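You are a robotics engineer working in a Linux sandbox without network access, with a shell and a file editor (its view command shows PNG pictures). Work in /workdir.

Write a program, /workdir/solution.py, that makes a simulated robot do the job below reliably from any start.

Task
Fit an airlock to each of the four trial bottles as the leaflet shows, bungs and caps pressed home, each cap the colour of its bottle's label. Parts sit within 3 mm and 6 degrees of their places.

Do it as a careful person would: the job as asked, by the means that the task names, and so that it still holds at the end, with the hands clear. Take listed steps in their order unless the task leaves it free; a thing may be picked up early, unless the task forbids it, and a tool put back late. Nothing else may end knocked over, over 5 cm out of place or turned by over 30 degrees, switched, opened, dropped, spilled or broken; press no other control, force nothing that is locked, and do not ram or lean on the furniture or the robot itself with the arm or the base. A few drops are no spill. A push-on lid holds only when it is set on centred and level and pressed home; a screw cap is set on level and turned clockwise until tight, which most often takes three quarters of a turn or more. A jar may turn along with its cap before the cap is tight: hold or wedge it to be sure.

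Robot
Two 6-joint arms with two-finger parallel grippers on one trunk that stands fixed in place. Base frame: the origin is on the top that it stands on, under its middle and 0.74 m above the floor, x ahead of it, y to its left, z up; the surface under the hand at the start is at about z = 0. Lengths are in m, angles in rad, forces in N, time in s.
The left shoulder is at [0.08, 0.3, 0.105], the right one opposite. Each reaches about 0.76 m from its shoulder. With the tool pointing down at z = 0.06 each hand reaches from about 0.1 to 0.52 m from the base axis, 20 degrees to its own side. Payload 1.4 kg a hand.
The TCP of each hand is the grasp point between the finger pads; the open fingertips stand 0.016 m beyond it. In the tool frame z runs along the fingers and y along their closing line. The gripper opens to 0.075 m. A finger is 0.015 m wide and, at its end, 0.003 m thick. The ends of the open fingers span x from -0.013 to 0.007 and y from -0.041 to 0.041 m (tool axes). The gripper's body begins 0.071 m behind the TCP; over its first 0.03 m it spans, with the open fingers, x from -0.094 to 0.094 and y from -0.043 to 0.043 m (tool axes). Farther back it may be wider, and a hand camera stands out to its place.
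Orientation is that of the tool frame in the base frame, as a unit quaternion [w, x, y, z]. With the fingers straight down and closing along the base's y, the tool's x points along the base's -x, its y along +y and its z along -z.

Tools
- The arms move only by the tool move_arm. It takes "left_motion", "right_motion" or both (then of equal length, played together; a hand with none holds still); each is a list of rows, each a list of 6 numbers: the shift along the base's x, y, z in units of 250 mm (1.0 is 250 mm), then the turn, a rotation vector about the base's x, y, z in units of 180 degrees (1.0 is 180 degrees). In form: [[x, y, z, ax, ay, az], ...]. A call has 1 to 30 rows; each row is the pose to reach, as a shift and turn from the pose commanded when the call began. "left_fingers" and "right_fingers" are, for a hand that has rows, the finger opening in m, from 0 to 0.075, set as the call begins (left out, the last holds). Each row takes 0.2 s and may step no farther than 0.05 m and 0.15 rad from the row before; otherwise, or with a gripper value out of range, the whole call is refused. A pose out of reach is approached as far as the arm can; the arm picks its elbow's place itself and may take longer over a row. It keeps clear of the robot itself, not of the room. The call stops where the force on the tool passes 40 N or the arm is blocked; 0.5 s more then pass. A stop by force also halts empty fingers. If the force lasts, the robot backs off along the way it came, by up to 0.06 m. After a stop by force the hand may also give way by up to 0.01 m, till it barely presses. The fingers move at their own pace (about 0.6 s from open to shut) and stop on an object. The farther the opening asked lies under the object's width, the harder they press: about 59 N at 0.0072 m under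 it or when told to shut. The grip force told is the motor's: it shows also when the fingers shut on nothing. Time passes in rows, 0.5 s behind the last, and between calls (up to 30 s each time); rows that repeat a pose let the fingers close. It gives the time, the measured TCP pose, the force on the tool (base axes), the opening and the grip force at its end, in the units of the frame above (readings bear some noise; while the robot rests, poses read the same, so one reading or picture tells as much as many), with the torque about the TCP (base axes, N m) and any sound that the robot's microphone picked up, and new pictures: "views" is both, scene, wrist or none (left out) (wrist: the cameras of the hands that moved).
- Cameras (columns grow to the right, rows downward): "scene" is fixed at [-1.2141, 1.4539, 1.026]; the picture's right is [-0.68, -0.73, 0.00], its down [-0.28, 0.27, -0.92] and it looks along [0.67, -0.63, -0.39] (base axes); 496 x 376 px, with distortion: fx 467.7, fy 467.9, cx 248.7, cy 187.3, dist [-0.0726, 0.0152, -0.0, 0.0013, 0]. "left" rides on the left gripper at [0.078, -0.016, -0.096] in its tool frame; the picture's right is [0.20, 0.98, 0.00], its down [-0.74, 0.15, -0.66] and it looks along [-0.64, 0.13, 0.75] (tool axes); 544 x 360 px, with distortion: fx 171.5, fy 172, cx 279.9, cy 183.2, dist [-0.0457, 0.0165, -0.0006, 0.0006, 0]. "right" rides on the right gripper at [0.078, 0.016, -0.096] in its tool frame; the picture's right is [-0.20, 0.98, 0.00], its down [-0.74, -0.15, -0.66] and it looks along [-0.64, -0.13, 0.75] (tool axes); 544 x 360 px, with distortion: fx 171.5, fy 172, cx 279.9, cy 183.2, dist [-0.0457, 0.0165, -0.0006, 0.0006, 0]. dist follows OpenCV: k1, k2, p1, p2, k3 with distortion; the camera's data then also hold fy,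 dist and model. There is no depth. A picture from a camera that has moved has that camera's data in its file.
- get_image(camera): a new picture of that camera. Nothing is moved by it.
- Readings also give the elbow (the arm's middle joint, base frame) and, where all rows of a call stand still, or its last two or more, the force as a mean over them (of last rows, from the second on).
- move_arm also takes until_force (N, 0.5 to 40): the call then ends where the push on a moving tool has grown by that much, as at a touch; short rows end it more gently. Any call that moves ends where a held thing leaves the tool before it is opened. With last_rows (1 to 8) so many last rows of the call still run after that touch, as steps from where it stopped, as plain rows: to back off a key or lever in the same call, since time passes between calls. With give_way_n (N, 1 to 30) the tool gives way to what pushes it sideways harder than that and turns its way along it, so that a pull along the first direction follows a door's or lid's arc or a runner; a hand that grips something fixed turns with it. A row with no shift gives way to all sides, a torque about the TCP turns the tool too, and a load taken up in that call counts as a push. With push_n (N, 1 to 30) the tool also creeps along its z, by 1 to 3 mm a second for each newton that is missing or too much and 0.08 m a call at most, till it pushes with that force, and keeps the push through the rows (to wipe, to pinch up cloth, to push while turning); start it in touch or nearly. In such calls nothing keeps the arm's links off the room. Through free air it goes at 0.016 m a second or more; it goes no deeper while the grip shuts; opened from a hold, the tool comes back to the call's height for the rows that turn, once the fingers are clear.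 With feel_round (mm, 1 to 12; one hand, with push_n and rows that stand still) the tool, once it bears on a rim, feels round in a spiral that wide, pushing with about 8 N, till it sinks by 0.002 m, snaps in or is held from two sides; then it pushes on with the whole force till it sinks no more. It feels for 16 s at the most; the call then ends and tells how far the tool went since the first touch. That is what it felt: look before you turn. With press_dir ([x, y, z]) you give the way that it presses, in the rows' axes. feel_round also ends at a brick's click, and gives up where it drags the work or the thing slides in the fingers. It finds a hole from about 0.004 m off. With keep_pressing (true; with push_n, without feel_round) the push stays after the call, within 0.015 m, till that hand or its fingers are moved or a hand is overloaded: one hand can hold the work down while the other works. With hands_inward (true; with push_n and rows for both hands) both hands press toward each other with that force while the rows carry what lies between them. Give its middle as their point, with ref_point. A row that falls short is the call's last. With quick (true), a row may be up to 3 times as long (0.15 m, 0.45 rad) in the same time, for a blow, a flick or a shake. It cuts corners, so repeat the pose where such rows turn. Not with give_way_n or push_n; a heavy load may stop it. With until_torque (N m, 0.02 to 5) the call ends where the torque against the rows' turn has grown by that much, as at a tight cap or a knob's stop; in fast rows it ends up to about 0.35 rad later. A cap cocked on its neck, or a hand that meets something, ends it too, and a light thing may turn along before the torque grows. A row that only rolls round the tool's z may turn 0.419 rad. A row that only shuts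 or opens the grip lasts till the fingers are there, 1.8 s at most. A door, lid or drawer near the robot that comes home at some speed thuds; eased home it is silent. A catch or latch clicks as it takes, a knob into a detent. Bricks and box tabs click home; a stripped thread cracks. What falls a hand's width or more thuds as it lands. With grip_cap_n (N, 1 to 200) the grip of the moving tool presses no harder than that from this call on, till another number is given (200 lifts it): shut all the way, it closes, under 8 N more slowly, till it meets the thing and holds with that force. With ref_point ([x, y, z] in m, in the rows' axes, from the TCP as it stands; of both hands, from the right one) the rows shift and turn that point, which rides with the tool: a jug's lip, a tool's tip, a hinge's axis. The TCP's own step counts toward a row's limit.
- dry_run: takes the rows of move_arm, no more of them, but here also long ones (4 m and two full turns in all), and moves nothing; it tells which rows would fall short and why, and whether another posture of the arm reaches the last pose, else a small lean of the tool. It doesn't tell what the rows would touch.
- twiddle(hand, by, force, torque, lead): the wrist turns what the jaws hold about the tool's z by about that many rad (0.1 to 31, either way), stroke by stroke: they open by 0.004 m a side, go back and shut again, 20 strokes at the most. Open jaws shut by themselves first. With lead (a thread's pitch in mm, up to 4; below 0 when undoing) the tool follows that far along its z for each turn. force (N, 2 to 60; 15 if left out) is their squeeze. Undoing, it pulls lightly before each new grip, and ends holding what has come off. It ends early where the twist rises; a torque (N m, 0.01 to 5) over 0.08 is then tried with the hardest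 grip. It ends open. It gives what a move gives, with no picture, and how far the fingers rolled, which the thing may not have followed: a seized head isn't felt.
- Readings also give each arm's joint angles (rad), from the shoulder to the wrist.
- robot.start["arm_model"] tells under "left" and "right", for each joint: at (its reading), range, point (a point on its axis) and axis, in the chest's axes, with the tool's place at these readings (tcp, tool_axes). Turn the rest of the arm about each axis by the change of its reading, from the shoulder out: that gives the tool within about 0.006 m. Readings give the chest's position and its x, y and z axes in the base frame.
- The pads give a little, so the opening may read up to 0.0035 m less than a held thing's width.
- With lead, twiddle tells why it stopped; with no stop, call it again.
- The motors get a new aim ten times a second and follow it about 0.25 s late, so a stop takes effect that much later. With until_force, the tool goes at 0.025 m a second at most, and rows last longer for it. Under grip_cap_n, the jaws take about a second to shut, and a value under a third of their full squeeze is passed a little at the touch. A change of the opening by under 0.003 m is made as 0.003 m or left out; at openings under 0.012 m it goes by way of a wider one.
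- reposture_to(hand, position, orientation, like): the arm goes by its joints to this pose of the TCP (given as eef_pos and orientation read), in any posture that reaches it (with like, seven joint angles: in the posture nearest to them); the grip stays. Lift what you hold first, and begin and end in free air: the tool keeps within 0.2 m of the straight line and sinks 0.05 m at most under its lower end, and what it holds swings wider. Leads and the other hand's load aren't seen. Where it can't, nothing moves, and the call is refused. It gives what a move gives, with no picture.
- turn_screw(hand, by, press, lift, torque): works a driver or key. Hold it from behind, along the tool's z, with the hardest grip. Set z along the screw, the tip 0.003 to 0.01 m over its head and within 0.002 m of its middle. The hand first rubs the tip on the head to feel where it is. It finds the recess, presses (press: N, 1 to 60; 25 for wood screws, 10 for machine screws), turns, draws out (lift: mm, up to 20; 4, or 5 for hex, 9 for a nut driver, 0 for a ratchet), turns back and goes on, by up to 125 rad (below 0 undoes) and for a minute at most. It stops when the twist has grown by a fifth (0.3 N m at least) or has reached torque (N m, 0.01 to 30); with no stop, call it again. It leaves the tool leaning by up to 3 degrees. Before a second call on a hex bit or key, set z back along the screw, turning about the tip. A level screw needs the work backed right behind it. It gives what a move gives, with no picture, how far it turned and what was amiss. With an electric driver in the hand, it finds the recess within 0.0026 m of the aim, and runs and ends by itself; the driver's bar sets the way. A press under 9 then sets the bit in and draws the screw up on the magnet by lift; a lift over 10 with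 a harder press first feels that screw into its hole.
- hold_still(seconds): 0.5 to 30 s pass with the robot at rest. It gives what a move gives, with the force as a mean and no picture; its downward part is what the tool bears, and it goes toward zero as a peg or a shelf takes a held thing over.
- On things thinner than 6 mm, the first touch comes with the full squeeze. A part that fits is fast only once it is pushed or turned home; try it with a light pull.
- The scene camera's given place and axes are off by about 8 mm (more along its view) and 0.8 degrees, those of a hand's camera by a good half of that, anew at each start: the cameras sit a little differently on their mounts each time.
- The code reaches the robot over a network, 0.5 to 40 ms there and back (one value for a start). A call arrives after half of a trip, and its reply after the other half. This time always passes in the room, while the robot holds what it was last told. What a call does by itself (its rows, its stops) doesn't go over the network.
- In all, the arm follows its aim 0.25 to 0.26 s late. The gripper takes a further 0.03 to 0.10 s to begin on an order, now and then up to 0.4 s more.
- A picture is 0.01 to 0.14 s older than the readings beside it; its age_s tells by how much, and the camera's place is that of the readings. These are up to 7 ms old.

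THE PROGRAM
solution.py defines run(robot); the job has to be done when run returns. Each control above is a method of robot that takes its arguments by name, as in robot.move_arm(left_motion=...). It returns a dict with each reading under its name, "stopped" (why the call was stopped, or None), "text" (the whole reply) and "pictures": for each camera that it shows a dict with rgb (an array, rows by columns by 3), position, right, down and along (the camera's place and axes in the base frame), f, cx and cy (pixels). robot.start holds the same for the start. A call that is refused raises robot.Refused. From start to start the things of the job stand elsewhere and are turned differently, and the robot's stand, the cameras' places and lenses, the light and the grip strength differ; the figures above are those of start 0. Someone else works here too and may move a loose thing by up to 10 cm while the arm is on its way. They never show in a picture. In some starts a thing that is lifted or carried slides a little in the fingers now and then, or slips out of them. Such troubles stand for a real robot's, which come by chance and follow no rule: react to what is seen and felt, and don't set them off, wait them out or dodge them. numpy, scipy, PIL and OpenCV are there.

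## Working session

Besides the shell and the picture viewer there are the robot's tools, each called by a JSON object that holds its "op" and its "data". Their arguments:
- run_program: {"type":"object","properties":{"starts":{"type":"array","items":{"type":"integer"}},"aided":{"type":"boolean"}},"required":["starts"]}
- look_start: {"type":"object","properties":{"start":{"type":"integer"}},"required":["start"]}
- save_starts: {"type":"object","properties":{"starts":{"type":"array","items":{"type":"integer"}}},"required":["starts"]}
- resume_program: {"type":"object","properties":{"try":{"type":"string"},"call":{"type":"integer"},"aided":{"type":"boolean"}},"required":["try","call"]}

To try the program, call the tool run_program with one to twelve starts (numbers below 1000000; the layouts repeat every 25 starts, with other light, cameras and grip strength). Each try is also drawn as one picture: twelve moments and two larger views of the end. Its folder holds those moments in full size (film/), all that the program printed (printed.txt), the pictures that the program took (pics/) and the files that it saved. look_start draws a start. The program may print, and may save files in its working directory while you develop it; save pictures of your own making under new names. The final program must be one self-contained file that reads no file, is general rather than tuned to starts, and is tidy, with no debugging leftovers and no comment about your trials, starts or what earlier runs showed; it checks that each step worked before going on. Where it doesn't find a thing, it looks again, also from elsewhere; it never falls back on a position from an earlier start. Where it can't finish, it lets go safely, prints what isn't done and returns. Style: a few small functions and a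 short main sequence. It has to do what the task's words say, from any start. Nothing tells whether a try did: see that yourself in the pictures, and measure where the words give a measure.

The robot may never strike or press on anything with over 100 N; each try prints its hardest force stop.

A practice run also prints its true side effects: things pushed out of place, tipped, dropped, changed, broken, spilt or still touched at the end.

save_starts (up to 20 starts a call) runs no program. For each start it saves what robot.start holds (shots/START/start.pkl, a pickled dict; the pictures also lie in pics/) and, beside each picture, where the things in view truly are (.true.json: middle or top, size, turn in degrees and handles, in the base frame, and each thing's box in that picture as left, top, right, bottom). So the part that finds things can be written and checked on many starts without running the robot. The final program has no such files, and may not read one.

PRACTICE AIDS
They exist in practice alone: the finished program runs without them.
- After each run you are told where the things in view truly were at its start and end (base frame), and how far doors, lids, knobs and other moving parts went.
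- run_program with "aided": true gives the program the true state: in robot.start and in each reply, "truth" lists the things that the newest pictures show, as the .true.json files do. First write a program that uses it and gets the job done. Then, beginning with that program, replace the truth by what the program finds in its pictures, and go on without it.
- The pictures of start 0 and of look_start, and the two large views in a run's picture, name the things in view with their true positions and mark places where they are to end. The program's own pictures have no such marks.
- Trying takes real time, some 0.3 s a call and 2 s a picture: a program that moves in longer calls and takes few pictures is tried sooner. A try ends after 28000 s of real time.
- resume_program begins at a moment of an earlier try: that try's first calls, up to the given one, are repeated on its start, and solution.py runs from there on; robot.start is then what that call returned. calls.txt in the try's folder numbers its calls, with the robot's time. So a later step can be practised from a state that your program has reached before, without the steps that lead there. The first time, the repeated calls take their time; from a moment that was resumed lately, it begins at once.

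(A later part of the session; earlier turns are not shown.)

```bash
cd /workdir && cat src/j_skills.py src/k_main.py src/h_grasps.py
```

```text
# ---------------------------------------------------------------------------- taking and putting down

SLIDE = np.array([0.004, 0.0012, 0.004, 0.07, 0.025, 0.07])     # how a part may lie off in the fingers
SWIVEL = SLIDE * [1, 1, 1, 1, 6, 1]                             # and how, once it has swivelled
FLEX = 0.0003                                                   # how far the links give, in m per N
BODY_RIM = NECKS[0, 2] + BODY.seat + BODY.half_length
HOPS = np.vstack([np.zeros(3), 0.003 * turn(np.radians([0, 180, 60, 240, 120, 300])[:, None] * UP)[:, 0]])
JIGGLE = np.array([[0.005 * np.cos(0.8 * i) * (i < 10), 0.005 * np.sin(0.8 * i) * (i < 10), -0.002 * min(i, 4)]
                   for i in range(12)])


def without_spin(old, new):
    """The new pose of a round part, turned about its axis to lie nearest to the old one."""
    angle = np.arccos(np.clip(old[:3, 2] @ new[:3, 2], -1, 1))
    return nudged(old, np.r_[new[:3, 3] - old[:3, 3], angle * unit(np.cross(old[:3, 2], new[:3, 2]))])


def look_closely(bench, part, view):
    """Measure a loose part anew. Returns whether it lies just where it was thought to."""
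    old, others = part.pose, bench.things(part)
    slides = RANDOM.normal(0, 1, (16, 49, 6)) * [[[0.005, 0.005, 0, tilt, tilt, 0.15]] for tilt in [0, 0.2] * 8]
    if refine(part, nudged(old, slides), [view], Scene(others), tether=10) > 0.4:
        snap_to_edges(part, view, others)
    else:
        part.pose, part.sure = old, part.kind is not CUP
        views = [view] + bench.look_at(part.place, UP, 0.16, part)
        poses = np.concatenate([nudged(old, slides), rough_poses(part.kind, part.place)])
        if refine(part, poses, views, Scene(others), tether=5) < 0.27 * bench.strictness:
            bench.loose.remove(part)
            bench.not_there.append(Thing(part.shape, old))
            raise Trouble(f"the {part.kind.name} is not where it was seen", old[:3, 3])
    part.pose = without_spin(old, part.pose)
    return length(part.place - old[:3, 3]) < 0.006 and part.axis @ old[:3, 2] > 0.985


def find_closed_end(bench, cup):
    views = []
    for _ in range(3):
        for view in bench.look_at(cup.place, cup.axis, 0.15, cup):
            look_closely(bench, cup, view)
            views.append(view)
        if turn_closed_end_up(cup, views, Scene(bench.things(cup))) > 0.6:
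            break
    cup.sure = True


def take(bench, move):
    """Pick the part up. Returns False, with nothing touched, if a close look calls for a new plan."""
    arm, part = move.arm, move.part
    if not part.sure:
        return find_closed_end(bench, part)
    above = arm.model.joints(shifted(part.pose @ move.grasp, LIFT * UP))
    arm.set_fingers(2 * (move.radius + ROOM))
    bench.go(arm, above)
    if not look_closely(bench, part, bench.look(arm)):
        return False
    tool = part.pose @ move.grasp
    if length(arm.joints - above) > 0.15:
        bench.go(arm, above)
    arm.glide(shifted(tool, 0.004 * UP))
    if arm.tool[2, 3] > tool[2, 3] + 0.012:
        bench.loose.remove(part)
        raise arm.held_up(arm.joints, "the fingers came down on something")
    arm.settle(tool, tolerance=0.001)
    bench.loose.remove(part)
    arm.grab(part, move.radius)
    if not arm.holds():
        raise Trouble(f"the fingers did not get the {part.kind.name}")
    arm.glide(shifted(arm.tool, LIFT * UP))
    return True


def easiest(bench, arm, goals, force=0, rises=(0,)):
    """Of these goals for the held part, turned any way about its axis and raised if need be, the easiest to reach."""
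    goals = (goals[..., None, :, :] @ frame(np.zeros(3), turn(YAWS[:, None] * UP))).reshape(-1, 4, 4)
    for raised in (shifted(goals, rise * UP) for rise in rises):
        ease = comfort(arm, raised @ inverse(arm.grip), arm.radius, Scene(bench.things()), force)
        if ease.any():
            return raised[ease.argmax()]
    raise Trouble(f"the {arm.load.kind.name} lies badly in the fingers")


def let_go(bench, arm, pose, parts):
    arm.set_fingers(2 * (arm.radius + ROOM))
    arm.load.pose = pose
    parts.append(arm.load)
    arm.load = None
    arm.glide(shifted(arm.tool, 0.015 * UP))
    bench.back_off(arm)


def set_down(bench, arm, goals):
    goal = easiest(bench, arm, goals, rises=(0, 0.004, 0.01, 0.025))
    bench.go(arm, arm.tool_joints(shifted(goal, LIFT * UP)))
    arm.glide(goal @ inverse(arm.grip), pace=0.008)
    let_go(bench, arm, goal, bench.loose)


# ---------------------------------------------------------------------------- fitting


def rough_grip(arm, tool, views, slide):
    """The grip that fits the views best, should the part have slid or swivelled between the fingers."""
    slides = np.mgrid[-2:2.1:0.33, 0:1, -2:2.1:0.33, 0:1, -3:3.1:0.3, 0:1].reshape(6, -1).T
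    grips = nudged(arm.grip, slides * slide)
    scores = edge_match(arm.load, tool @ grips, views)
    return grips[np.argmax(scores - 0.025 * length(slides))]


def fit_grip(bench, arm, tool, views, slide):
    """Fit the grip to the views, together with how far each camera strays from where it is thought to be.

    Returns how well it fits, the grip, and the tool's true pose.
    """
    part, axes, pick = arm.load, np.kron(np.eye(2), tool[:3, :3]), np.eye(len(views) + 1)
    part.pose, views = tool @ rough_grip(arm, tool, views, slide), [copy(view) for view in views]
    poses, pivot, state = np.array([each.pose for each in [part] + views]), frame(part.place), np.zeros((len(pick), 6))
    trust = block_diag(axes @ np.diag(slide ** -2) @ axes.T, *[np.diag(STRAY ** -2)] * len(views))
    for reach in (6, 4, 3, 2, 2):
        scene, weight, pull = Scene(bench.things() + [part]), trust, -trust @ state.ravel()
        for view, own in zip(views, pick[1:]):
            for things, mix in ((bench.landmarks(), -own), ([part], pick[0] + pick[1] - own)):
                more = softened(*edge_evidence(view, things, scene, reach, pivot[:3, 3]), PLAY / 2)
                weight, pull = weight + np.kron(np.outer(mix, mix), more[0]), pull + np.kron(mix, more[1])
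        state += np.linalg.solve(weight, pull).reshape(-1, 6)
        slid, *strays = nudged(pivot, state) @ inverse(pivot)
        for each, pose in zip([part] + views, ([strays[0] @ slid] + strays) @ poses):
            each.pose = pose
    grip = without_spin(arm.grip, inverse(tool) @ slid @ poses[0])
    return sum(share_on_edges(view, [part], scene) for view in views), grip, strays[0] @ tool


def find_in_hand(bench, arm, views):
    """Measure the grip in the holding hand's view and others. A swivel is believed only where they show it clearly.

    Returns the motion from where the hand is thought to be to where it is.
    """
    views[0].pose, scene = arm.tool @ arm.model.mount, Scene(bench.things() + arm.held())
    for view in views:
        lock_on(view, bench.landmarks(), scene)
    tool = views[0].pose @ inverse(arm.model.mount)
    for view in views[1:]:
        arm.blank_out(view, tool)
    plain, swivelled = (fit_grip(bench, arm, tool, views, slide) for slide in (SLIDE, SWIVEL))
    _, arm.grip, tool = swivelled if swivelled[0] > plain[0] + 0.15 else plain
    return tool @ inverse(arm.tool)


def over_rim(arm, goal):
    """The goal; for a cup, which falls the last of its way, at the height where the fingertips just clear the body."""
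    tips = carry(goal @ inverse(arm.grip), FINGERTIP)[:, 2].min()
    return shifted(goal, (BODY_RIM + 0.0028 - tips) * UP) if arm.load.kind is CUP else goal


def line_up(bench, arm, goal):
    """Hold the part over the goal and look at it with both hands. Returns the goal as this arm has to aim for it."""
    kind = arm.load.kind
    for _ in range(4):
        goal, tip, axis = easiest(bench, arm, over_rim(arm, goal), kind.push), arm.tip(), arm.grip[:3, 2]
        bench.go(arm, arm.tool_joints(shifted(goal, (kind.entry + 0.018) * UP)))
        arm.settle(shifted(goal @ inverse(arm.grip), (kind.entry + 0.009) * UP), tip, tolerance=0.002)
        from_aside = bench.look_at(carry(arm.tool, tip[None])[0], arm.tool[:3, 1], 0.15)
        stray = find_in_hand(bench, arm, [bench.look(arm)] + from_aside)
        if length(arm.tip() - tip) < 0.006 and arm.grip[:3, 2] @ axis > 0.995:
            return inverse(stray) @ over_rim(arm, goal)
    raise Trouble(f"the {kind.name} does not lie still in the fingers")


def slide_in(arm, goal):
    """Lower the part to the goal, jiggling a bung or body that sticks. If it stands on a rim, lift it and return False."""
    kind, tool = arm.load.kind, goal @ inverse(arm.grip)
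    arm.settle(shifted(tool, (kind.entry + 0.004) * UP), arm.tip())
    first = shifted(arm.tool, (tool[2, 3] + max(kind.entry - 0.014, 0.001) - arm.tool[2, 3]) * UP)
    for aim, allowed in ((first, kind.entry - 0.006), (shifted(tool, 0.001 * UP), 0.007 if kind.push else 0.004)):
        arm.glide(aim, pace=0.006)
        if kind in (BUNG, BODY) and arm.held()[0].place[2] > goal[2, 3] + allowed:
            arm.move(shifted(arm.aim, JIGGLE))
        if arm.held()[0].place[2] > goal[2, 3] + allowed:
            arm.glide(shifted(tool, (kind.entry + 0.012) * UP))
            return False
    return True


def press_home(arm):
    """Press ever harder until a push fit snaps, then ease off as far as the arm has bent. Returns whether it is home."""
    start, height, point = arm.aim, arm.tool[2, 3], arm.held()[0].place
    for force in np.arange(10, 1.4 * arm.load.kind.push, 5):
        if "snap" in arm.heard or not arm.press(joints_for(start), point, force):
            break
    sunk = height - arm.tool[2, 3] - FLEX * force
    arm.press(joints_for(shifted(start, -max(sunk, 0) * UP)), point, 0)
    return "snap" in arm.heard or arm.load.kind is BODY


def grip_anew(arm, goal):
    """Take a fresh hold of a part that stands in its seat, with the fingertips well above the seat's rim."""
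    part, arm.load = arm.load, None
    arm.set_fingers(2 * arm.radius + ROOM)
    part.pose = goal
    rise = goal[2, 3] + part.kind.grips[0, 0] + 0.001 - carry(arm.tool, FINGERTIP)[:, 2].min()
    arm.settle(shifted(arm.tool, rise * UP), tolerance=0.001)
    arm.grab(part, arm.radius)


def drop_in(arm, goal):
    """Centre a cup and let it fall. Returns whether it has gone down, so that the fingers now close on nothing."""
    arm.settle(goal @ inverse(arm.grip), arm.tip(), tolerance=0.0004)
    cup, arm.load = arm.held()[0], None
    arm.set_fingers(2 * arm.radius + 0.003)
    arm.glide(shifted(arm.tool, 0.006 * UP))
    arm.grab(cup, arm.radius)
    return not arm.holds()


def bring_home(arm, goal):
    """Drop a cup in; press the other parts, with a fresh hold if need be. Returns whether it worked."""
    if arm.load.kind is CUP:
        return drop_in(arm, goal)
    if press_home(arm):
        return True
    grip_anew(arm, goal)
    return press_home(arm)


def confirm(bench, part):
    """Look whether a fitted part stands at its place, from elsewhere too if need be."""
    for axis in np.eye(3)[[2, 1, 0, 2]]:
        for view in bench.look_at(part.place, axis, 0.18, part):
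            lock_on(view, LANDMARKS, Scene(bench.things()))
            if match(part, part.pose[None], [view], [1])[0] > 0.18:
                return
    bench.fitted.remove(part)
    raise Trouble(f"the {part.kind.name} has not stayed in its place", part.place)


def insert(bench, arm, goal):
    """Fit the held part. A cup that does not go down, or a cap that does not even go in, must be upside down."""
    kind, went_in = arm.load.kind, False
    for hops in (HOPS[:1], HOPS, 1.5 * HOPS):
        aim, arm.heard = line_up(bench, arm, goal), ""
        if any(slide_in(arm, shifted(aim, hop)) for hop in hops):
            if bring_home(arm, aim):
                return let_go(bench, arm, goal, bench.fitted)
            bench.back_off(arm)
            went_in = True
    if kind is CUP or kind is CAP and not went_in:
        arm.grip = arm.grip @ frame(np.zeros(3), turn([np.pi, 0, 0]))
    raise Trouble(f"the {kind.name} does not go home")


def empty_hands(bench):
    """Get both hands clear and empty. Returns where a part has slipped out, if one has."""
    lost = None
    for arm in bench.arms:
        if arm.load and not arm.holds():
            lost = arm.held()[0].place * [1, 1, 0] + 0.045 * UP
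            arm.set_fingers(2 * (arm.radius + ROOM))
            arm.load = None
        bench.back_off(arm)
    for arm in bench.arms:
        if arm.load:
            bench.park(arm.other)
            set_down(bench, arm, spare_poses(bench, arm.held()[0]))
    return lost


def fit(bench, kind, colour, neck):
    """Fit one part at a neck, trying again after any trouble. Returns whether it is done."""
    goal, near = frame(neck + kind.seat * UP), None
    for arm in bench.arms:
        arm.shunned.clear()
    for _ in range(16):
        try:
            if near is not None:
                lost = empty_hands(bench)
                bench.search(near if lost is None else lost)
            parts, near = [part for part in bench.loose if part.colour == colour], None
            if not parts:
                raise Trouble(f"no {kind.name} is in sight")
            move = plan(bench, parts, goal)
            if take(bench, move):
                if move.goal is goal:
                    insert(bench, move.arm, goal)
                    if kind is BODY:
                        confirm(bench, move.part)
                    return True
                set_down(bench, move.arm, move.goal)
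        except Trouble as trouble:
            print(trouble)
            near = trouble.place
    return False
# ---------------------------------------------------------------------------- the job


def clear_off(bench):
    """Put down whatever is still held and take both hands away."""
    for arm in bench.arms * 3:
        with suppress(Trouble):
            empty_hands(bench)
            bench.park(arm)


def run(robot):
    bench = Bench(robot)
    labels, undone = bench.survey(), {}
    bench.search(BLOCK.place + 0.05 * UP)
    for kind in (BUNG, BODY, CUP, CAP):
        for neck, label in reversed(list(zip(NECKS, labels))):
            if label not in undone and not fit(bench, kind, label if kind is CAP else kind.name, neck):
                undone[label] = kind.name
    clear_off(bench)
    for label, name in undone.items():
        print(f"Not done: the {label} bottle's airlock, from its {name} on.")
# ---------------------------------------------------------------------------- choosing grasps

YAWS = np.radians(np.arange(-180, 180, 10))
PITCHES = np.radians([*range(-140, -60, 10), *range(-60, 60, 5), *range(60, 141, 10)])
LIFT, ROOM = 0.04, 0.006
FINGERTIP = np.array([[0.007, 0, 0.013], [-0.006, 0, 0.013]])


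def grasps(kind):
    """Tool poses in the part's frame, by grip, hold and yaw about its axis, and how good each hold is."""
    pitch, depth = (a.ravel() for a in np.meshgrid(PITCHES, [0.003, 0.007, 0.01]))
    pinch = np.c_[np.full_like(depth, -0.001), 0 * depth, depth]
    down = np.c_[np.sin(pitch), 0 * pitch, np.cos(pitch)]
    height = kind.grips[:, :1] + dot(FINGERTIP[:, None] - pinch, down).max(0)
    poses = frame(height[..., None, None] * UP, hand_rotation(YAWS, pitch[:, None])) @ frame(-pinch)[:, None]
    liking = (1 - (depth / 0.014) ** 3) * (1 - 0.2 * np.abs(np.abs(pitch) - 0.5))
    return poses, liking * 0.85 ** np.arange(len(kind.grips))[:, None]


def comfort(arm, tools, radius, scene, force=0):
    """From 0 to 1: how far the arm is from its limits and from other things, at each pose and above it."""
    joints = arm.model.joints(shifted(tools[..., None, :, :], np.linspace(0, LIFT, 3)[:, None] * UP))
    ease = arm.readiness(joints).min(-1) * ramp(np.abs(tools[..., 2, 1]), 0.8, 0)
    able = ease > 0
    if able.any():
        pressing = arm.bent(joints[able, 0], tools[able, :3, 3], force)
        centres, radii = arm.balls(arm.model.links(joints[able]), 2 * (radius + ROOM))
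        gaps = scene.gaps(centres, radii)
        room = ramp((gaps / np.clip(0.5 * radii, 0.002, 0.012)).min((1, 2)), 0.2, 1.2) * (0.7 + 10 * gaps.mean((1, 2)))
        room *= ramp(arm.own_room(joints[able], 2 * (radius + ROOM)).min(1), 0.002, 0.018)
        ease[able] *= room * ramp(joint_slack(pressing), -0.1, 0.08)
    return ease


class Stop:
    """A pose for a part, with the comfort of each arm's grasps there."""

    def __init__(self, bench, part, pose, force=0, without=None):
        self.part, self.pose, (self.grasps, self.liking) = part, pose, grasps(part.kind)
        scene = Scene(bench.things(part, without))
        self.ease = np.array([[comfort(arm, tools, radius, scene, force)
                               for tools, radius in zip(pose @ self.grasps, part.kind.grips[:, 1])]
                              for arm in bench.arms])


class Move:
    """The best way for either arm to bring a part from one stop to another."""

    def __init__(self, bench, start, end):
        merits = np.sqrt(start.ease.max(-1) * end.ease.max(-1)) * start.liking
        side, grip, hold = np.unravel_index(merits.argmax(), merits.shape)
        self.merit, self.arm, self.part, self.goal = merits.max(), bench.arms[side], start.part, end.pose
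        self.grasp = start.grasps[grip, hold, start.ease[side, grip, hold].argmax()]
        self.radius = start.part.kind.grips[grip, 1]


def best_of(moves):
    return max(moves, key=lambda move: move.merit)


def spare_poses(bench, part, away_from=None):
    """Ways to lay the part down, or to stand it up, at a few roomy and level spots near it."""
    spots = np.mgrid[-0.25:0.13:0.015, -0.48:0.46:0.015, 0:1].reshape(3, -1).T
    spots[:, 2], level = ground_height(spots), turn(YAWS[::4, None] * UP)[:, 0]
    spots = spots[np.ptp(ground_height(spots[:, None] + (part.kind.half_length + 0.015) * level), axis=1) == 0]
    scene, chosen = Scene([thing for thing in bench.things(part) if thing not in (MAT, TABLE)]), []
    merit = 2 * scene.gaps(spots, part.kind.half_length + 0.02) + scene.gaps(spots + 0.09 * UP, 0.06)
    merit -= 0.05 * length(spots - part.place) + (length(spots - away_from.place) < 0.18 if away_from else 0)
    for _ in range(3):
        chosen.append(spots[merit.argmax()])
        merit[length(spots - chosen[-1]) < 0.1] = -1
    if part.kind is BODY:
        axes = level
    elif part.axis[2] < -0.5:
        axes = np.vstack([level, UP, -UP])
    else:
        axes = UP[None] if part.kind is CAP else np.vstack([level, UP])
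    return resting(part.kind, frame_along(np.array(chosen)[:, None], axes).reshape(-1, 4, 4))


def detour(bench, part, end=None, away_from=None):
    """The best move to a spare pose, such that the part can go on from there to the end."""
    start, moves = Stop(bench, part, part.pose), []
    for stop in (Stop(bench, part, pose) for pose in spare_poses(bench, part, away_from)):
        moves.append(Move(bench, start, stop))
        moves[-1].merit *= 0.05 + 0.7 * (Move(bench, stop, end).merit if end else 0)
    return best_of(moves)


def clearing(bench, part):
    """Moves that take a neighbour away from the part, rated by how much easier that makes it to get at."""
    for neighbour in [other for other in bench.loose if 0 < length(other.place - part.place) < 0.15]:
        move = detour(bench, neighbour, away_from=part)
        move.merit *= 0.1 + Stop(bench, part, part.pose, without=neighbour).ease.max()
        yield move


def plan(bench, parts, goal):
    """Move one of the parts to the goal; failing that, to where it is easier to take, or clear its neighbour."""
    end = Stop(bench, parts[0], goal, parts[0].kind.push)
    move = best_of(Move(bench, Stop(bench, part, part.pose), end) for part in parts)
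    if move.merit < 0.35:
        move = best_of([move] + [detour(bench, part, end) for part in parts])
    if move.merit < 0.02:
        move = best_of([move, *clearing(bench, move.part)])
    if not move.merit:
        raise Trouble("neither hand can get at the part")
    return move
```

```bash
cd /workdir && cat dev/build.sh && cat src/c_vision.py src/d_parts.py
```

```text
#!/bin/bash
# usage: build.sh [dev tail files]
cd /workdir; python3 - "$@" <<'P'
import glob,sys
s='\n\n'.join(open(f).read() for f in sorted(glob.glob('src/*_*.py')))
for f in sys.argv[1:]: s+=open(f).read()
open('solution.py','w').write(s); compile(s,'solution.py','exec')
P
# ---------------------------------------------------------------------------- pictures


def ramp(value, low, high):
    return np.clip((value - low) / (high - low), 0, 1)


def pick_pixels(image, pixels):
    pixels = pixels.astype(np.float32).reshape(-1, pixels.shape[-2], 2)
    return cv2.remap(image, pixels, None, cv2.INTER_LINEAR, borderMode=cv2.BORDER_REPLICATE)


class View:
    """A hand camera's picture, with the camera's true pose as far as it is known."""

    def __init__(self, picture, joints, pose, table=None):
        self.image = cv2.GaussianBlur(picture["rgb"].astype(np.float32), (0, 0), 0.7)
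        self.focus, self.centre = np.array([picture["f"], picture["fy"]]), np.array([picture["cx"], picture["cy"]])
        self.distortion, self.joints, self.pose = picture["dist"], joints, pose
        self.free = np.ones(self.image.shape[:2], np.uint8)
        self.maps, self.table_colour = {}, table

    @property
    def eye(self):
        return self.pose[:3, 3]

    def project(self, points):
        local = (points - self.eye) @ self.pose[:3, :3]
        flat = local[..., :2] / np.maximum(local[..., 2:], 1e-3)
        k1, k2, p1, p2, _ = self.distortion
        square = np.minimum(dot(flat, flat), 6)[..., None]
        scale = 1 + k1 * square + k2 * square ** 2 + 2 * (flat @ [p2, p1])[..., None]
        return self.focus * (flat * scale + square * [p2, p1]) + self.centre

    def shows(self, pixels):
        """Which pixels lie in the picture and clear of the camera's own hand."""
        corner = np.array(self.free.shape[::-1]) - 3
        column, row = np.moveaxis(np.clip(pixels, 0, corner).astype(int), -1, 0)
        return ((pixels > 2) & (pixels < corner)).all(-1) & (self.free[row, column] > 0)

    def sees(self, points, scene):
        seen = self.shows(self.project(points))
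        seen[seen] = ~scene.hides(self.eye, points[seen])
        return seen

    def likeness(self, colour):
        if colour not in self.maps:
            self.maps[colour] = colour_map(self, colour).astype(np.float32)
        return self.maps[colour]


def colour_map(view, colour):
    """How much each pixel looks like a material, judged against the colour of the table."""
    if colour in ("wood", "not wood"):
        wood = ramp(view.image[..., 0] - 0.8 * view.image[..., 2], 10, 80)
        return wood if colour == "wood" else 1 - wood
    relative = (view.image + 8) / (view.table_colour + 8)
    red, light, blue = np.moveaxis(np.log(relative), -1, 0)
    red, blue = red - light, blue - light
    crimson = ramp(blue + 0.3 * red, 0.15, 0.27)
    pale = ramp(relative @ [-0.69, 0, 1], 0.33, 0.62) * ramp(blue - red, 0.75, 0.6)
    return {"bung": lambda: ramp(red + blue, 0.17, 0.35) * ramp(red, 0.1, 0.3) * (1 - crimson),
            "body": lambda: ramp(red, -0.42, -0.32) * (ramp(relative @ [-3.15, 2.63, 1.11], 0, 1.2)
                                                       + 0.3 * pale * ramp(red, -0.05, -0.22)),
            "cup": lambda: ramp(red, -0.3, -0.16) * ramp(red, 0.2, 0) * (0.8 * pale * ramp(blue - red, 0.05, 0.2)
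                                                                         + 0.2 * ramp(light, -0.6, -0.2)),
            "red": lambda: ramp(red + blue, 0.35, 0.55) * crimson,
            "yellow": lambda: ramp(blue, -0.25, -0.5) * ramp(red, 0.3, 0.15) * ramp(red, -0.4, -0.2),
            "green": lambda: ramp(red, -0.28, -0.45) * ramp(blue, 0.15, 0),
            "blue": lambda: ramp(blue, 0.33, 0.48) * ramp(red, -0.15, -0.3)}[colour]()


def table_colour(views, scene):
    spots = np.mgrid[-0.25:0.3:0.02, -0.56:0.52:0.02, 0:1].reshape(3, -1).T + 0.002 * UP
    spots = spots[(np.abs(spots[:, :2]) > MAT_HALF + 0.02).any(1)]
    return np.median(np.vstack([pick_pixels(view.image, view.project(spots))[0, view.sees(spots, scene)]
                                for view in views]), 0)


def find_leaflet(views, scene):
    """Slide the leaflet along the mat, in steps of 1 mm, to where the pictures show its two sides."""
    across, width = np.arange(-0.4, 0.4, 0.001), round(2000 * LEAFLET_HALF)
    points = carry(LEAFLET.pose, np.array([[[0.002, y, z] for z in np.arange(0.01, 0.2, 0.01)] for y in across]))
    edges, seen = 0, 0.5
    for view in views:
        weight = view.sees(points, scene) * ramp(length(points - view.eye), 0.5, 0.15)
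        contrast = length(np.gradient(pick_pixels(view.image, view.project(points)), axis=0))
        edges, seen = edges + (weight * np.tanh(contrast / 8)).sum(1), seen + weight.sum(1)
    middle = across[np.argmax((edges / seen)[:-width] + (edges / seen)[width:]) + width // 2]
    return Thing(LEAFLET.shape, shifted(LEAFLET.pose, [0, middle, 0]))


def outline(view, thing, scene):
    """The visible points of a thing's outline, their pixels, outward normals and pixel gradients."""
    points, along, outward = thing.contour(view.eye)
    seen = view.sees(points, scene)
    points, along, outward = points[seen], along[seen], outward[seen]
    pixels = view.project(points)
    normals = unit(view.project(points + 1e-4 * along) - pixels) @ [[0, 1], [-1, 0]]
    rate = dot(view.project(points + 1e-4 * outward) - pixels, normals)[:, None] / 1e-4
    return points, pixels, normals * np.sign(rate), outward * np.abs(rate)


def edge_offsets(view, colour, pixels, normals, reach):
    """How far along each normal the colour ends, in pixels, and how clearly. Pale parts may show any edge."""
    steps, pale = np.arange(-reach - 2, reach + 2.1, 0.5), colour in ("body", "cup")
    lines = pixels[:, None] + steps[:, None] * normals[:, None]
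    colours = sum(pick_pixels(view.image, lines + normals[:, None] @ [[0, by], [-by, 0]]) for by in (-1.2, 0, 1.2)) / 3
    like = pick_pixels(view.likeness(colour), lines)
    contrast = length(colours[:, 5:-3] - colours[:, 3:-5]) * view.shows(lines[:, 4:-4])
    fall = like[:, :-8] - like[:, 8:]
    contrast *= 2.5 * ramp(fall, -0.2, 0.1) if pale else ramp(fall, 0, 0.3)
    steps, each = steps[4:-4], np.arange(len(pixels))
    best = np.argmax(np.sqrt(contrast) * np.exp(-0.5 * (steps / reach) ** 2), 1).clip(1, len(steps) - 2)
    best = (best + np.argmax([contrast[each, best + i] for i in (-1, 0, 1)], 0) - 1).clip(1, len(steps) - 2)
    before, peak, after = (contrast[each, best + i] for i in (-1, 0, 1))
    fine = np.clip(0.5 * (before - after) / np.minimum(before - 2 * peak + after, -1e-6), -0.5, 0.5)
    return steps[best] + 0.5 * fine, ramp(peak, 4, 20) * (peak >= np.maximum(before, after))


def edge_evidence(view, things, scene, reach, pivot):
    """Normal equations for the nudge about the pivot that brings the things onto their edges."""
    weight, pull = np.zeros((6, 6)), np.zeros(6)
    for thing in things:
        points, pixels, normals, gradients = outline(view, thing, scene)
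        if len(points):
            near = max(1, 0.15 / length(points - view.eye).mean())
            offsets, clarity = edge_offsets(view, thing.colour, pixels, normals, near * reach)
            spread = near * max(0.5, reach / 3)
            slopes = np.c_[gradients, np.cross(points - pivot, gradients)]
            trust = clarity / (1 + (offsets / spread) ** 2) ** 2 / (3 * (spread / near) ** 2)
            weight, pull = weight + (slopes.T * trust) @ slopes, pull + slopes.T @ (trust * offsets)
    return weight, pull


def share_on_edges(view, things, scene):
    hits, count = 0, 1
    for thing in things:
        _, pixels, normals, _ = outline(view, thing, scene)
        if len(pixels):
            offsets, clarity = edge_offsets(view, thing.colour, pixels, normals, 2)
            hits, count = hits + clarity @ np.exp(-2 * offsets ** 2), count + len(pixels)
    return hits / count


def softened(weight, pull, spread):
    """The evidence that is left once an independent error of this spread is allowed for."""
    soft = np.linalg.inv(np.eye(6) + weight * spread ** 2)
    return soft @ weight, soft @ pull


# ---------------------------------------------------------------------------- calibration

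ERROR_SPREAD = np.repeat([0.02, 0.02, 0.05, 0.05, 0.006, 0.006], 3)     # foot, joint zeros, camera mount
PLAY = np.repeat([0.0005, 0.0015], 3)                                   # what no such error explains
STRAY = np.repeat([0.003, 0.012], 3)                                    # how a hand may be off in an odd posture


def lock_on(view, marks, scene):
    """Move the view's camera if a wide search finds the marks' edges much better than a narrow one does."""
    near, far, trust = copy(view), copy(view), np.diag((4 * STRAY) ** -2)
    for guess, reaches in ((near, (4, 3, 2, 2)), (far, (22, 16, 12, 9, 6, 4, 3, 2, 2))):
        for reach in reaches:
            weight, pull = edge_evidence(guess, marks, scene, reach, guess.eye)
            back = trust @ step_between(guess.pose, view.pose)
            guess.pose = nudged(guess.pose, np.linalg.solve(weight + trust, back - pull))
    if share_on_edges(far, marks, scene) > share_on_edges(near, marks, scene) + 0.1:
        view.pose = far.pose


class Calibration:
    """An arm's true foot, joint zeros and camera mount, found from the board's edges in its pictures."""

    def __init__(self, foot, mount):
        self.rough_foot, self.rough_mount = foot, mount
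        self.errors, self.records = np.zeros(18), []

    @property
    def foot(self):
        return nudged(self.rough_foot, self.errors[:6])

    @property
    def mount(self):
        return nudged(self.rough_mount, self.errors[12:])

    def links(self, joints):
        return self.foot @ link_frames(joints + self.errors[6:12])

    def tool(self, joints):
        return self.links(joints)[..., 6, :, :]

    def joints(self, tool):
        return joints_for(inverse(self.foot) @ tool) - self.errors[6:12]

    def camera(self, joints):
        return self.tool(joints) @ self.mount

    def find_board(self, views):
        """Move the origin to where the pictures best show the dark mat on the wooden table."""
        share = np.linspace(-1, 1, 15)
        rim = np.array([[t, side] for t in share for side in (-1, 1)] + [[side, t] for t in share for side in (-1, 1)])
        band = np.pad(np.vstack([rim * (MAT_HALF + 0.025), rim * (MAT_HALF - 0.025)]), [(0, 0), (0, 1)])
        middles = np.mgrid[0.22:0.45:0.01, -0.16:0.165:0.01, 0:1].reshape(3, -1).T
        wood, seen = 0, 0
        for view in views:
            pixels = view.project(middles[:, None] + band)
            shown = view.shows(pixels)
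            wood, seen = wood + shown * pick_pixels(view.likeness("wood"), pixels), seen + shown
        outside, inside = np.split((wood - seen * np.sum(wood) / np.sum(seen)) / (seen + 1), 2, axis=1)
        self.rough_foot = shifted(self.rough_foot, -middles[np.argmax((outside - inside).sum(1))])
        for view in views:
            view.pose = self.camera(view.joints)

    def fit(self, views, marks, scene, reaches, keep=True):
        """Take in the views, narrowing the search for edges step by step, and correct their poses."""
        for reach in reaches:
            evidence = [edge_evidence(view, marks, scene, reach, view.eye) for view in views]
            fresh = [(view.joints, view.pose, *softened(weight, -pull, PLAY))
                     for view, (weight, pull) in zip(views, evidence)]
            self.solve(self.records + fresh)
            for view, (joints, pose, weight, pull) in zip(views, fresh):
                step = step_between(pose, self.camera(joints))
                view.pose = nudged(pose, step + PLAY ** 2 * (pull - weight @ step))
        self.records += fresh * keep

    def solve(self, records):
        joints, poses, weights, pulls = map(np.array, zip(*records))
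        errors, steps = self.errors, []
        for change in np.vstack([np.zeros(18), 1e-5 * np.eye(18)]):
            self.errors = errors + change
            steps.append(step_between(poses, self.camera(joints)))
        slopes = np.moveaxis((np.array(steps[1:]) - steps[0]) / 1e-5, 0, 1)
        weight = (slopes @ weights @ slopes.swapaxes(1, 2)).sum(0) + np.diag(ERROR_SPREAD ** -2)
        pull = (slopes @ (pulls[..., None] - weights @ steps[0][..., None])).sum(0)[:, 0]
        self.errors = errors + np.linalg.solve(weight, pull - errors / ERROR_SPREAD ** 2)
# ---------------------------------------------------------------------------- the parts


class Kind:
    """A kind of part, with z up as it is fitted and lengths in mm.

    sections: bottom, top and their radii. grips: heights down to which the fingers reach, with the radii there.
    seat: height of its middle over the neck as it is let go. entry: how far it goes in to get there.
    squeeze and push: the forces, in N, to hold it and to bring it home.
    """

    def __init__(self, name, sections, grips, seat, entry, squeeze, push):
        sections = np.array(sections) / 1000
        self.grips, self.seat, self.entry = np.array(grips) / 1000, seat / 1000, entry / 1000
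        self.squeeze, self.push = squeeze, push
        self.name, self.shape = name, sum((cone(*s) for s in sections[1:]), cone(*sections[0]))
        rims = np.c_[sections[:, :2].ravel(), sections[:, 2:].ravel()]
        self.half_length, self.radius = rims.max(0)
        heights = np.linspace(-1, 1, int(self.half_length / 0.003) + 2) * (self.half_length - 0.002)
        radii = np.interp(heights, *rims.T)
        self.balls, self.weight_height = np.c_[np.outer(heights, UP), radii], heights @ radii / radii.sum()
        self.balls[:, 3] = np.minimum(radii, self.half_length - np.abs(heights) + 0.006)
        self.skin = np.array([[r * np.cos(t), r * np.sin(t), h] for h, r in [*rims, *zip(heights, radii)]
                              for t in np.linspace(0, 2 * np.pi, 20, endpoint=False)])
        self.outlines = np.array([self.outline_from(angle) for angle in np.radians(np.arange(5, 180, 10))])

    def outline_from(self, angle, count=48):
        """Evenly spread points and normals of the outline, for an eye that far from z toward x."""
        eye, thing = 0.25 * np.array([np.sin(angle), 0, np.cos(angle)]), Thing(self.shape, np.eye(4))
        points, _, outward = thing.contour(eye)
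        outer = ~Scene([thing]).hides(eye, eye + 2 * (points + 0.0015 * outward - eye))
        points, outward = points[outer], outward[outer]
        rays, chosen = unit(points - eye), [0]
        while len(chosen) < count:
            chosen.append(np.argmin((rays @ rays[chosen].T).max(1)))
        return points[chosen], outward[chosen]


BUNG = Kind("bung", [(-15.5, 0, 11.2, 14), (0, 15.5, 16.3, 16.3)],
            grips=[(6, 16.3), (-8, 16.3)], seat=0, entry=15.5, squeeze=20, push=25)
BODY = Kind("body", [(-46, -20, 4, 4), (-20, -15, 7, 7), (-15, -5, 7, 17), (-5, 46, 17, 17)],
            grips=[(2, 17), (18, 17), (35, 17), (-40, 4)], seat=35.3, entry=26, squeeze=30, push=10)
CUP = Kind("cup", [(-19, 19, 11, 11)],
           grips=[(12, 11), (0, 11), (-12, 11)], seat=71, entry=31, squeeze=12, push=0)
CAP = Kind("cap", [(-7.5, 7.5, 20.3, 20.3)],
           grips=[(-5, 20.3)], seat=78, entry=11, squeeze=28, push=25)
CAP_COLOURS = ("red", "yellow", "green", "blue")
ALL_PARTS = [(BUNG, "bung"), (BODY, "body"), (CUP, "cup")] * 4 + [(CAP, colour) for colour in CAP_COLOURS]


class Part(Thing):
    def __init__(self, kind, pose, colour):
        super().__init__(kind.shape, pose, colour)
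        self.kind, self.sure = kind, True


def ground_height(points, block=True, inset=0.0):
    x, y = points[..., 0], points[..., 1]
    on_mat = (np.abs(x) < MAT_HALF[0] - inset) & (np.abs(y) < MAT_HALF[1] - inset)
    on_block = (np.maximum(np.abs(x - BLOCK.place[0]), np.abs(y - BLOCK.place[1])) < BLOCK_HALF) & block
    return np.where(on_block, BLOCK_TOP, MAT_TOP * on_mat)


def resting(kind, poses):
    """The poses, raised or lowered until the part touches the ground.

    A body's stem stands in the block's holes. At the mat's edge there is leeway: a cup that fell off it lies
    up against it, and a level cap may jut out over it by half.
    """
    points, rise = carry(poses, kind.skin), poses[..., 2, 2, None]
    inset = 0.004 * (kind is CUP) * (np.abs(rise) < 0.5) - 0.006 * (kind is CAP) * (rise > 0.99)
    ground = ground_height(points, (kind is not BODY) | (rise < 0.95), inset)
    return shifted(poses, (ground - points[..., 2]).max(-1)[..., None] * UP)


def toppled(kind, poses):
    """The resting poses, tilted until the part's weight sinks no farther."""
    tilts = np.pad([[0, 0]] + [[np.cos(t), np.sin(t)] for t in np.arange(8) * np.pi / 4], [(0, 0), (3, 1)])
    for angle in [0.05] * 12 + [0.025, 0.012, 0.006]:
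        tries = resting(kind, nudged(poses[:, None], angle * tilts))
        heights = tries[..., 2, 3] + kind.weight_height * tries[..., 2, 2] + 0.001 * angle * length(tilts)
        poses = tries[np.arange(len(poses)), heights.argmin(1)]
    return poses


def view_weights(views, place, scene):
    """How much each view can tell about a place; the six best count."""
    weights = np.array([view.sees(place[None], scene)[0] * ramp(length(view.eye - place), 0.6, 0.15) ** 2
                        for view in views])
    return weights * (weights >= np.sort(weights)[-6:][0])


def borders(kind, poses, view, fringe):
    """Pixels just inside and just outside the outline of each pose, and which of them the view shows."""
    places, axes = poses[:, :3, 3], poses[:, :3, 2]
    to_eye = unit(view.eye - places)
    side = unit(np.cross(axes, to_eye))
    facing = frame(places, np.stack([np.cross(side, axes), side, axes], -1))
    outlines = kind.outlines[(np.degrees(np.arccos(0.999 * dot(axes, to_eye))) // 10).astype(int)]
    points, outward = carry(facing, outlines[:, 0]), outlines[:, 1] @ facing[:, :3, :3].swapaxes(1, 2)
    inside, outside = view.project(points - fringe * outward), view.project(points + fringe * outward)
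    return inside, outside, view.shows(inside) & view.shows(outside) & (points[..., 2] > ground_height(points) - 0.003)


def match(part, poses, views, weights, fringe=0.002):
    """How well the part's colour ends within the fringe of each pose's outline: 1 at best, 0 for nothing."""
    score, seen = np.zeros(len(poses)), 0.15
    for view, weight in zip(views, weights):
        if weight > 0:
            inside, outside, shown = borders(part.kind, poses, view, fringe)
            contrast = pick_pixels(view.likeness(part.colour), inside) - pick_pixels(view.likeness(part.colour), outside)
            score = score + weight * (np.tanh(2.5 * contrast) * shown).mean(1)
            seen = seen + weight * shown.mean(1)
    return score / seen


def edge_match(part, poses, views):
    """How much of each pose's outline runs along edges, whatever lies behind the part."""
    score = 0
    for view in views:
        inside, outside, shown = borders(part.kind, poses, view, 0.0012)
        middle, along = (inside + outside) / 2, (outside - inside) @ [[0, 0.5], [-0.5, 0]]
        across, lengthwise = (length(pick_pixels(view.image, a) - pick_pixels(view.image, b))
                              for a, b in ((inside, outside), (middle - along, middle + along)))
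        clarity = np.tanh((across - lengthwise) / (15 + lengthwise))
        clarity *= 0.5 + 0.5 * pick_pixels(view.likeness(part.colour), inside)
        score = score + np.where(shown, clarity, 0.25).mean(1) / len(views)
    return score


def overlap(kind, poses, scene):
    """From 0 to 1: how far the core of a part at each pose runs into other things."""
    core = kind.balls[kind.balls[:, 3] > 0.01, :3]
    return ramp(scene.gaps(carry(poses, core)).min(-1), 0.004, -0.002)


def refine(part, poses, views, scene, tether=0):
    """Give the part the free resting pose, from about these groups of poses, that fits the views best.

    The tether is what each metre from its present place costs. Returns the score.
    """
    weights = view_weights(views, part.place, scene)
    for count, fringe in zip((12, 8, 5, 4, 3, 2, 1), (0.007, 0.005, 0.004, 0.003, 0.002, 0.002, 0.0015)):
        poses = resting(part.kind, poses)
        scores = match(part, poses.reshape(-1, 4, 4), views, weights, fringe).reshape(poses.shape[:2])
        scores -= overlap(part.kind, poses, scene) + tether * length(poses[..., :3, 3] - part.place)
        order = np.argsort(-scores.max(1))[:count]
        leaders = toppled(part.kind, poses[order, scores.argmax(1)[order]])
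        slides = RANDOM.normal(0, fringe, (len(leaders), 40, 6)) * [0.5, 0.5, 0, 0, 0, 20]
        poses = nudged(leaders[:, None], slides * (np.arange(40) > 0)[:, None])
    part.pose = poses[0, 0]
    return scores.max()


def rough_poses(kind, near):
    """Groups of poses about a place, one group for each way that a part may lie or stand."""
    lying = [[np.cos(t), np.sin(t), rise] for t in np.arange(16) * np.pi / 8 for rise in (0, 0.6)]
    axes = [UP] if kind is CAP else [UP, -UP] + lying
    span = np.linspace(-1, 1, 7) * (0.7 * kind.half_length + 0.005)
    return frame_along(near + np.array([[x, y, 0] for x in span for y in span]), np.array(axes)[:, None])


def colour_votes(colour, grid, views):
    """How much more the views show of the colour at each grid point than round about."""
    votes, seen = 0, 0.15
    for view in views:
        pixels = view.project(grid)
        weight = view.shows(pixels) * ramp(length(grid - view.eye), 0.6, 0.15) ** 2
        votes, seen = votes + weight * pick_pixels(view.likeness(colour), pixels), seen + weight
    return cv2.GaussianBlur(votes / seen, (0, 0), 1) - cv2.GaussianBlur(votes / seen, (0, 0), 5)


def likely_places(kind, colour, views, scene):
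    """Free places on the table where the colour stands out, the likeliest first."""
    grid = np.moveaxis(np.mgrid[-0.36:0.35:0.006, -0.62:0.54:0.006, 0:1], 0, -1)[:, :, 0]
    grid[..., 2] = ground_height(grid) + 0.014
    votes = np.max([colour_votes(colour, grid + rise * UP, views) for rise in [0] + [0.04] * (kind is BODY)], 0)
    votes *= scene.gaps(grid) > 0.004
    peaks = (votes == cv2.dilate(votes, np.ones((7, 7)))) & (votes > 0.08)
    return grid[peaks][np.argsort(-votes[peaks])]


def find_parts(wanted, views, known, least_score):
    """As many of the wanted parts (kind, colour) as the views show besides the known things."""
    scene, guesses, found = Scene(known), [], []
    for kind, colour in dict.fromkeys(wanted):
        tries = 3 * wanted.count((kind, colour)) + (10 if kind in (BODY, CUP) else 2)
        for place in likely_places(kind, colour, views, scene)[:tries]:
            part = Part(kind, frame(place), colour)
            guesses.append((refine(part, rough_poses(kind, place), views, scene), part))
    for score, part in sorted(guesses, key=lambda guess: -guess[0]):
        short = sum(other.colour == part.colour for other in found) < wanted.count((part.kind, part.colour))
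        if score > least_score and short and overlap(part.kind, part.pose, Scene(known + found)) < 0.3:
            found.append(part)
    return found


def snap_to_edges(part, view, others):
    """Slide a resting part onto its edges in a view."""
    start, trust = part.pose, np.diag(np.array([0.003, 0.003, 0.0002, 0.01, 0.01, 0.1]) ** -2)
    for reach in (4, 3, 2, 2):
        weight, pull = softened(*edge_evidence(view, [part], Scene(others + [part]), reach, part.place), PLAY / 2)
        part.pose = nudged(part.pose, np.linalg.solve(weight + trust, pull + trust @ step_between(part.pose, start)))


def turn_closed_end_up(part, views, scene):
    """Let a cup's z point to its closed end: the open one darkens toward the eye. Returns how clear that is."""
    disc = np.array([[x, y, 0] for x in range(-5, 6) for y in range(-5, 6) if x * x + y * y < 27]) / 1000
    evidence = 0.05 * part.axis[2]
    for view, end in itertools.product(views, (1, -1)):
        middle, spots = part.place + end * part.kind.half_length * part.axis, disc @ part.pose[:3, :3].T
        shade = pick_pixels(view.image, view.project(middle + spots))[0].mean(1) + 10
        near = spots @ (view.eye - middle) >= 0
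        weight = ramp(end * unit(view.eye - middle) @ part.axis, 0.25, 0.6) * view_weights([view], middle, scene)[0]
        darkening = np.percentile(shade[~near], 90) / np.percentile(shade[near], 10)
        evidence += end * weight * np.clip((1.16 - darkening) / 0.1, -1.5, 1)
    part.pose = frame_along(part.place, part.axis * (1 if evidence >= 0 else -1))
    return abs(evidence)


def read_labels(views, scene):
    """The colours of the bottles' labels, in the order of NECKS."""
    around = np.array([[0.036 * np.cos(t), 0.036 * np.sin(t), -depth]
                       for t in np.arange(0, 2 * np.pi, 0.15) for depth in np.arange(0.05, 0.12, 0.004)])
    shares = np.zeros((len(NECKS), len(CAP_COLOURS)))
    for (i, neck), view in itertools.product(enumerate(NECKS), views):
        seen = view.sees(neck + around, scene) & (dot(unit(view.eye - neck - around), around * [1, 1, 0]) > 0.018)
        shares[i] += [pick_pixels(view.likeness(c), view.project(neck + around))[0] @ seen for c in CAP_COLOURS]
    shares = (shares + 1) / (shares + 1).sum(0)
    order = max(itertools.permutations(range(len(NECKS))), key=lambda order: shares[range(len(NECKS)), order].sum())
    return [CAP_COLOURS[i] for i in order]
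```

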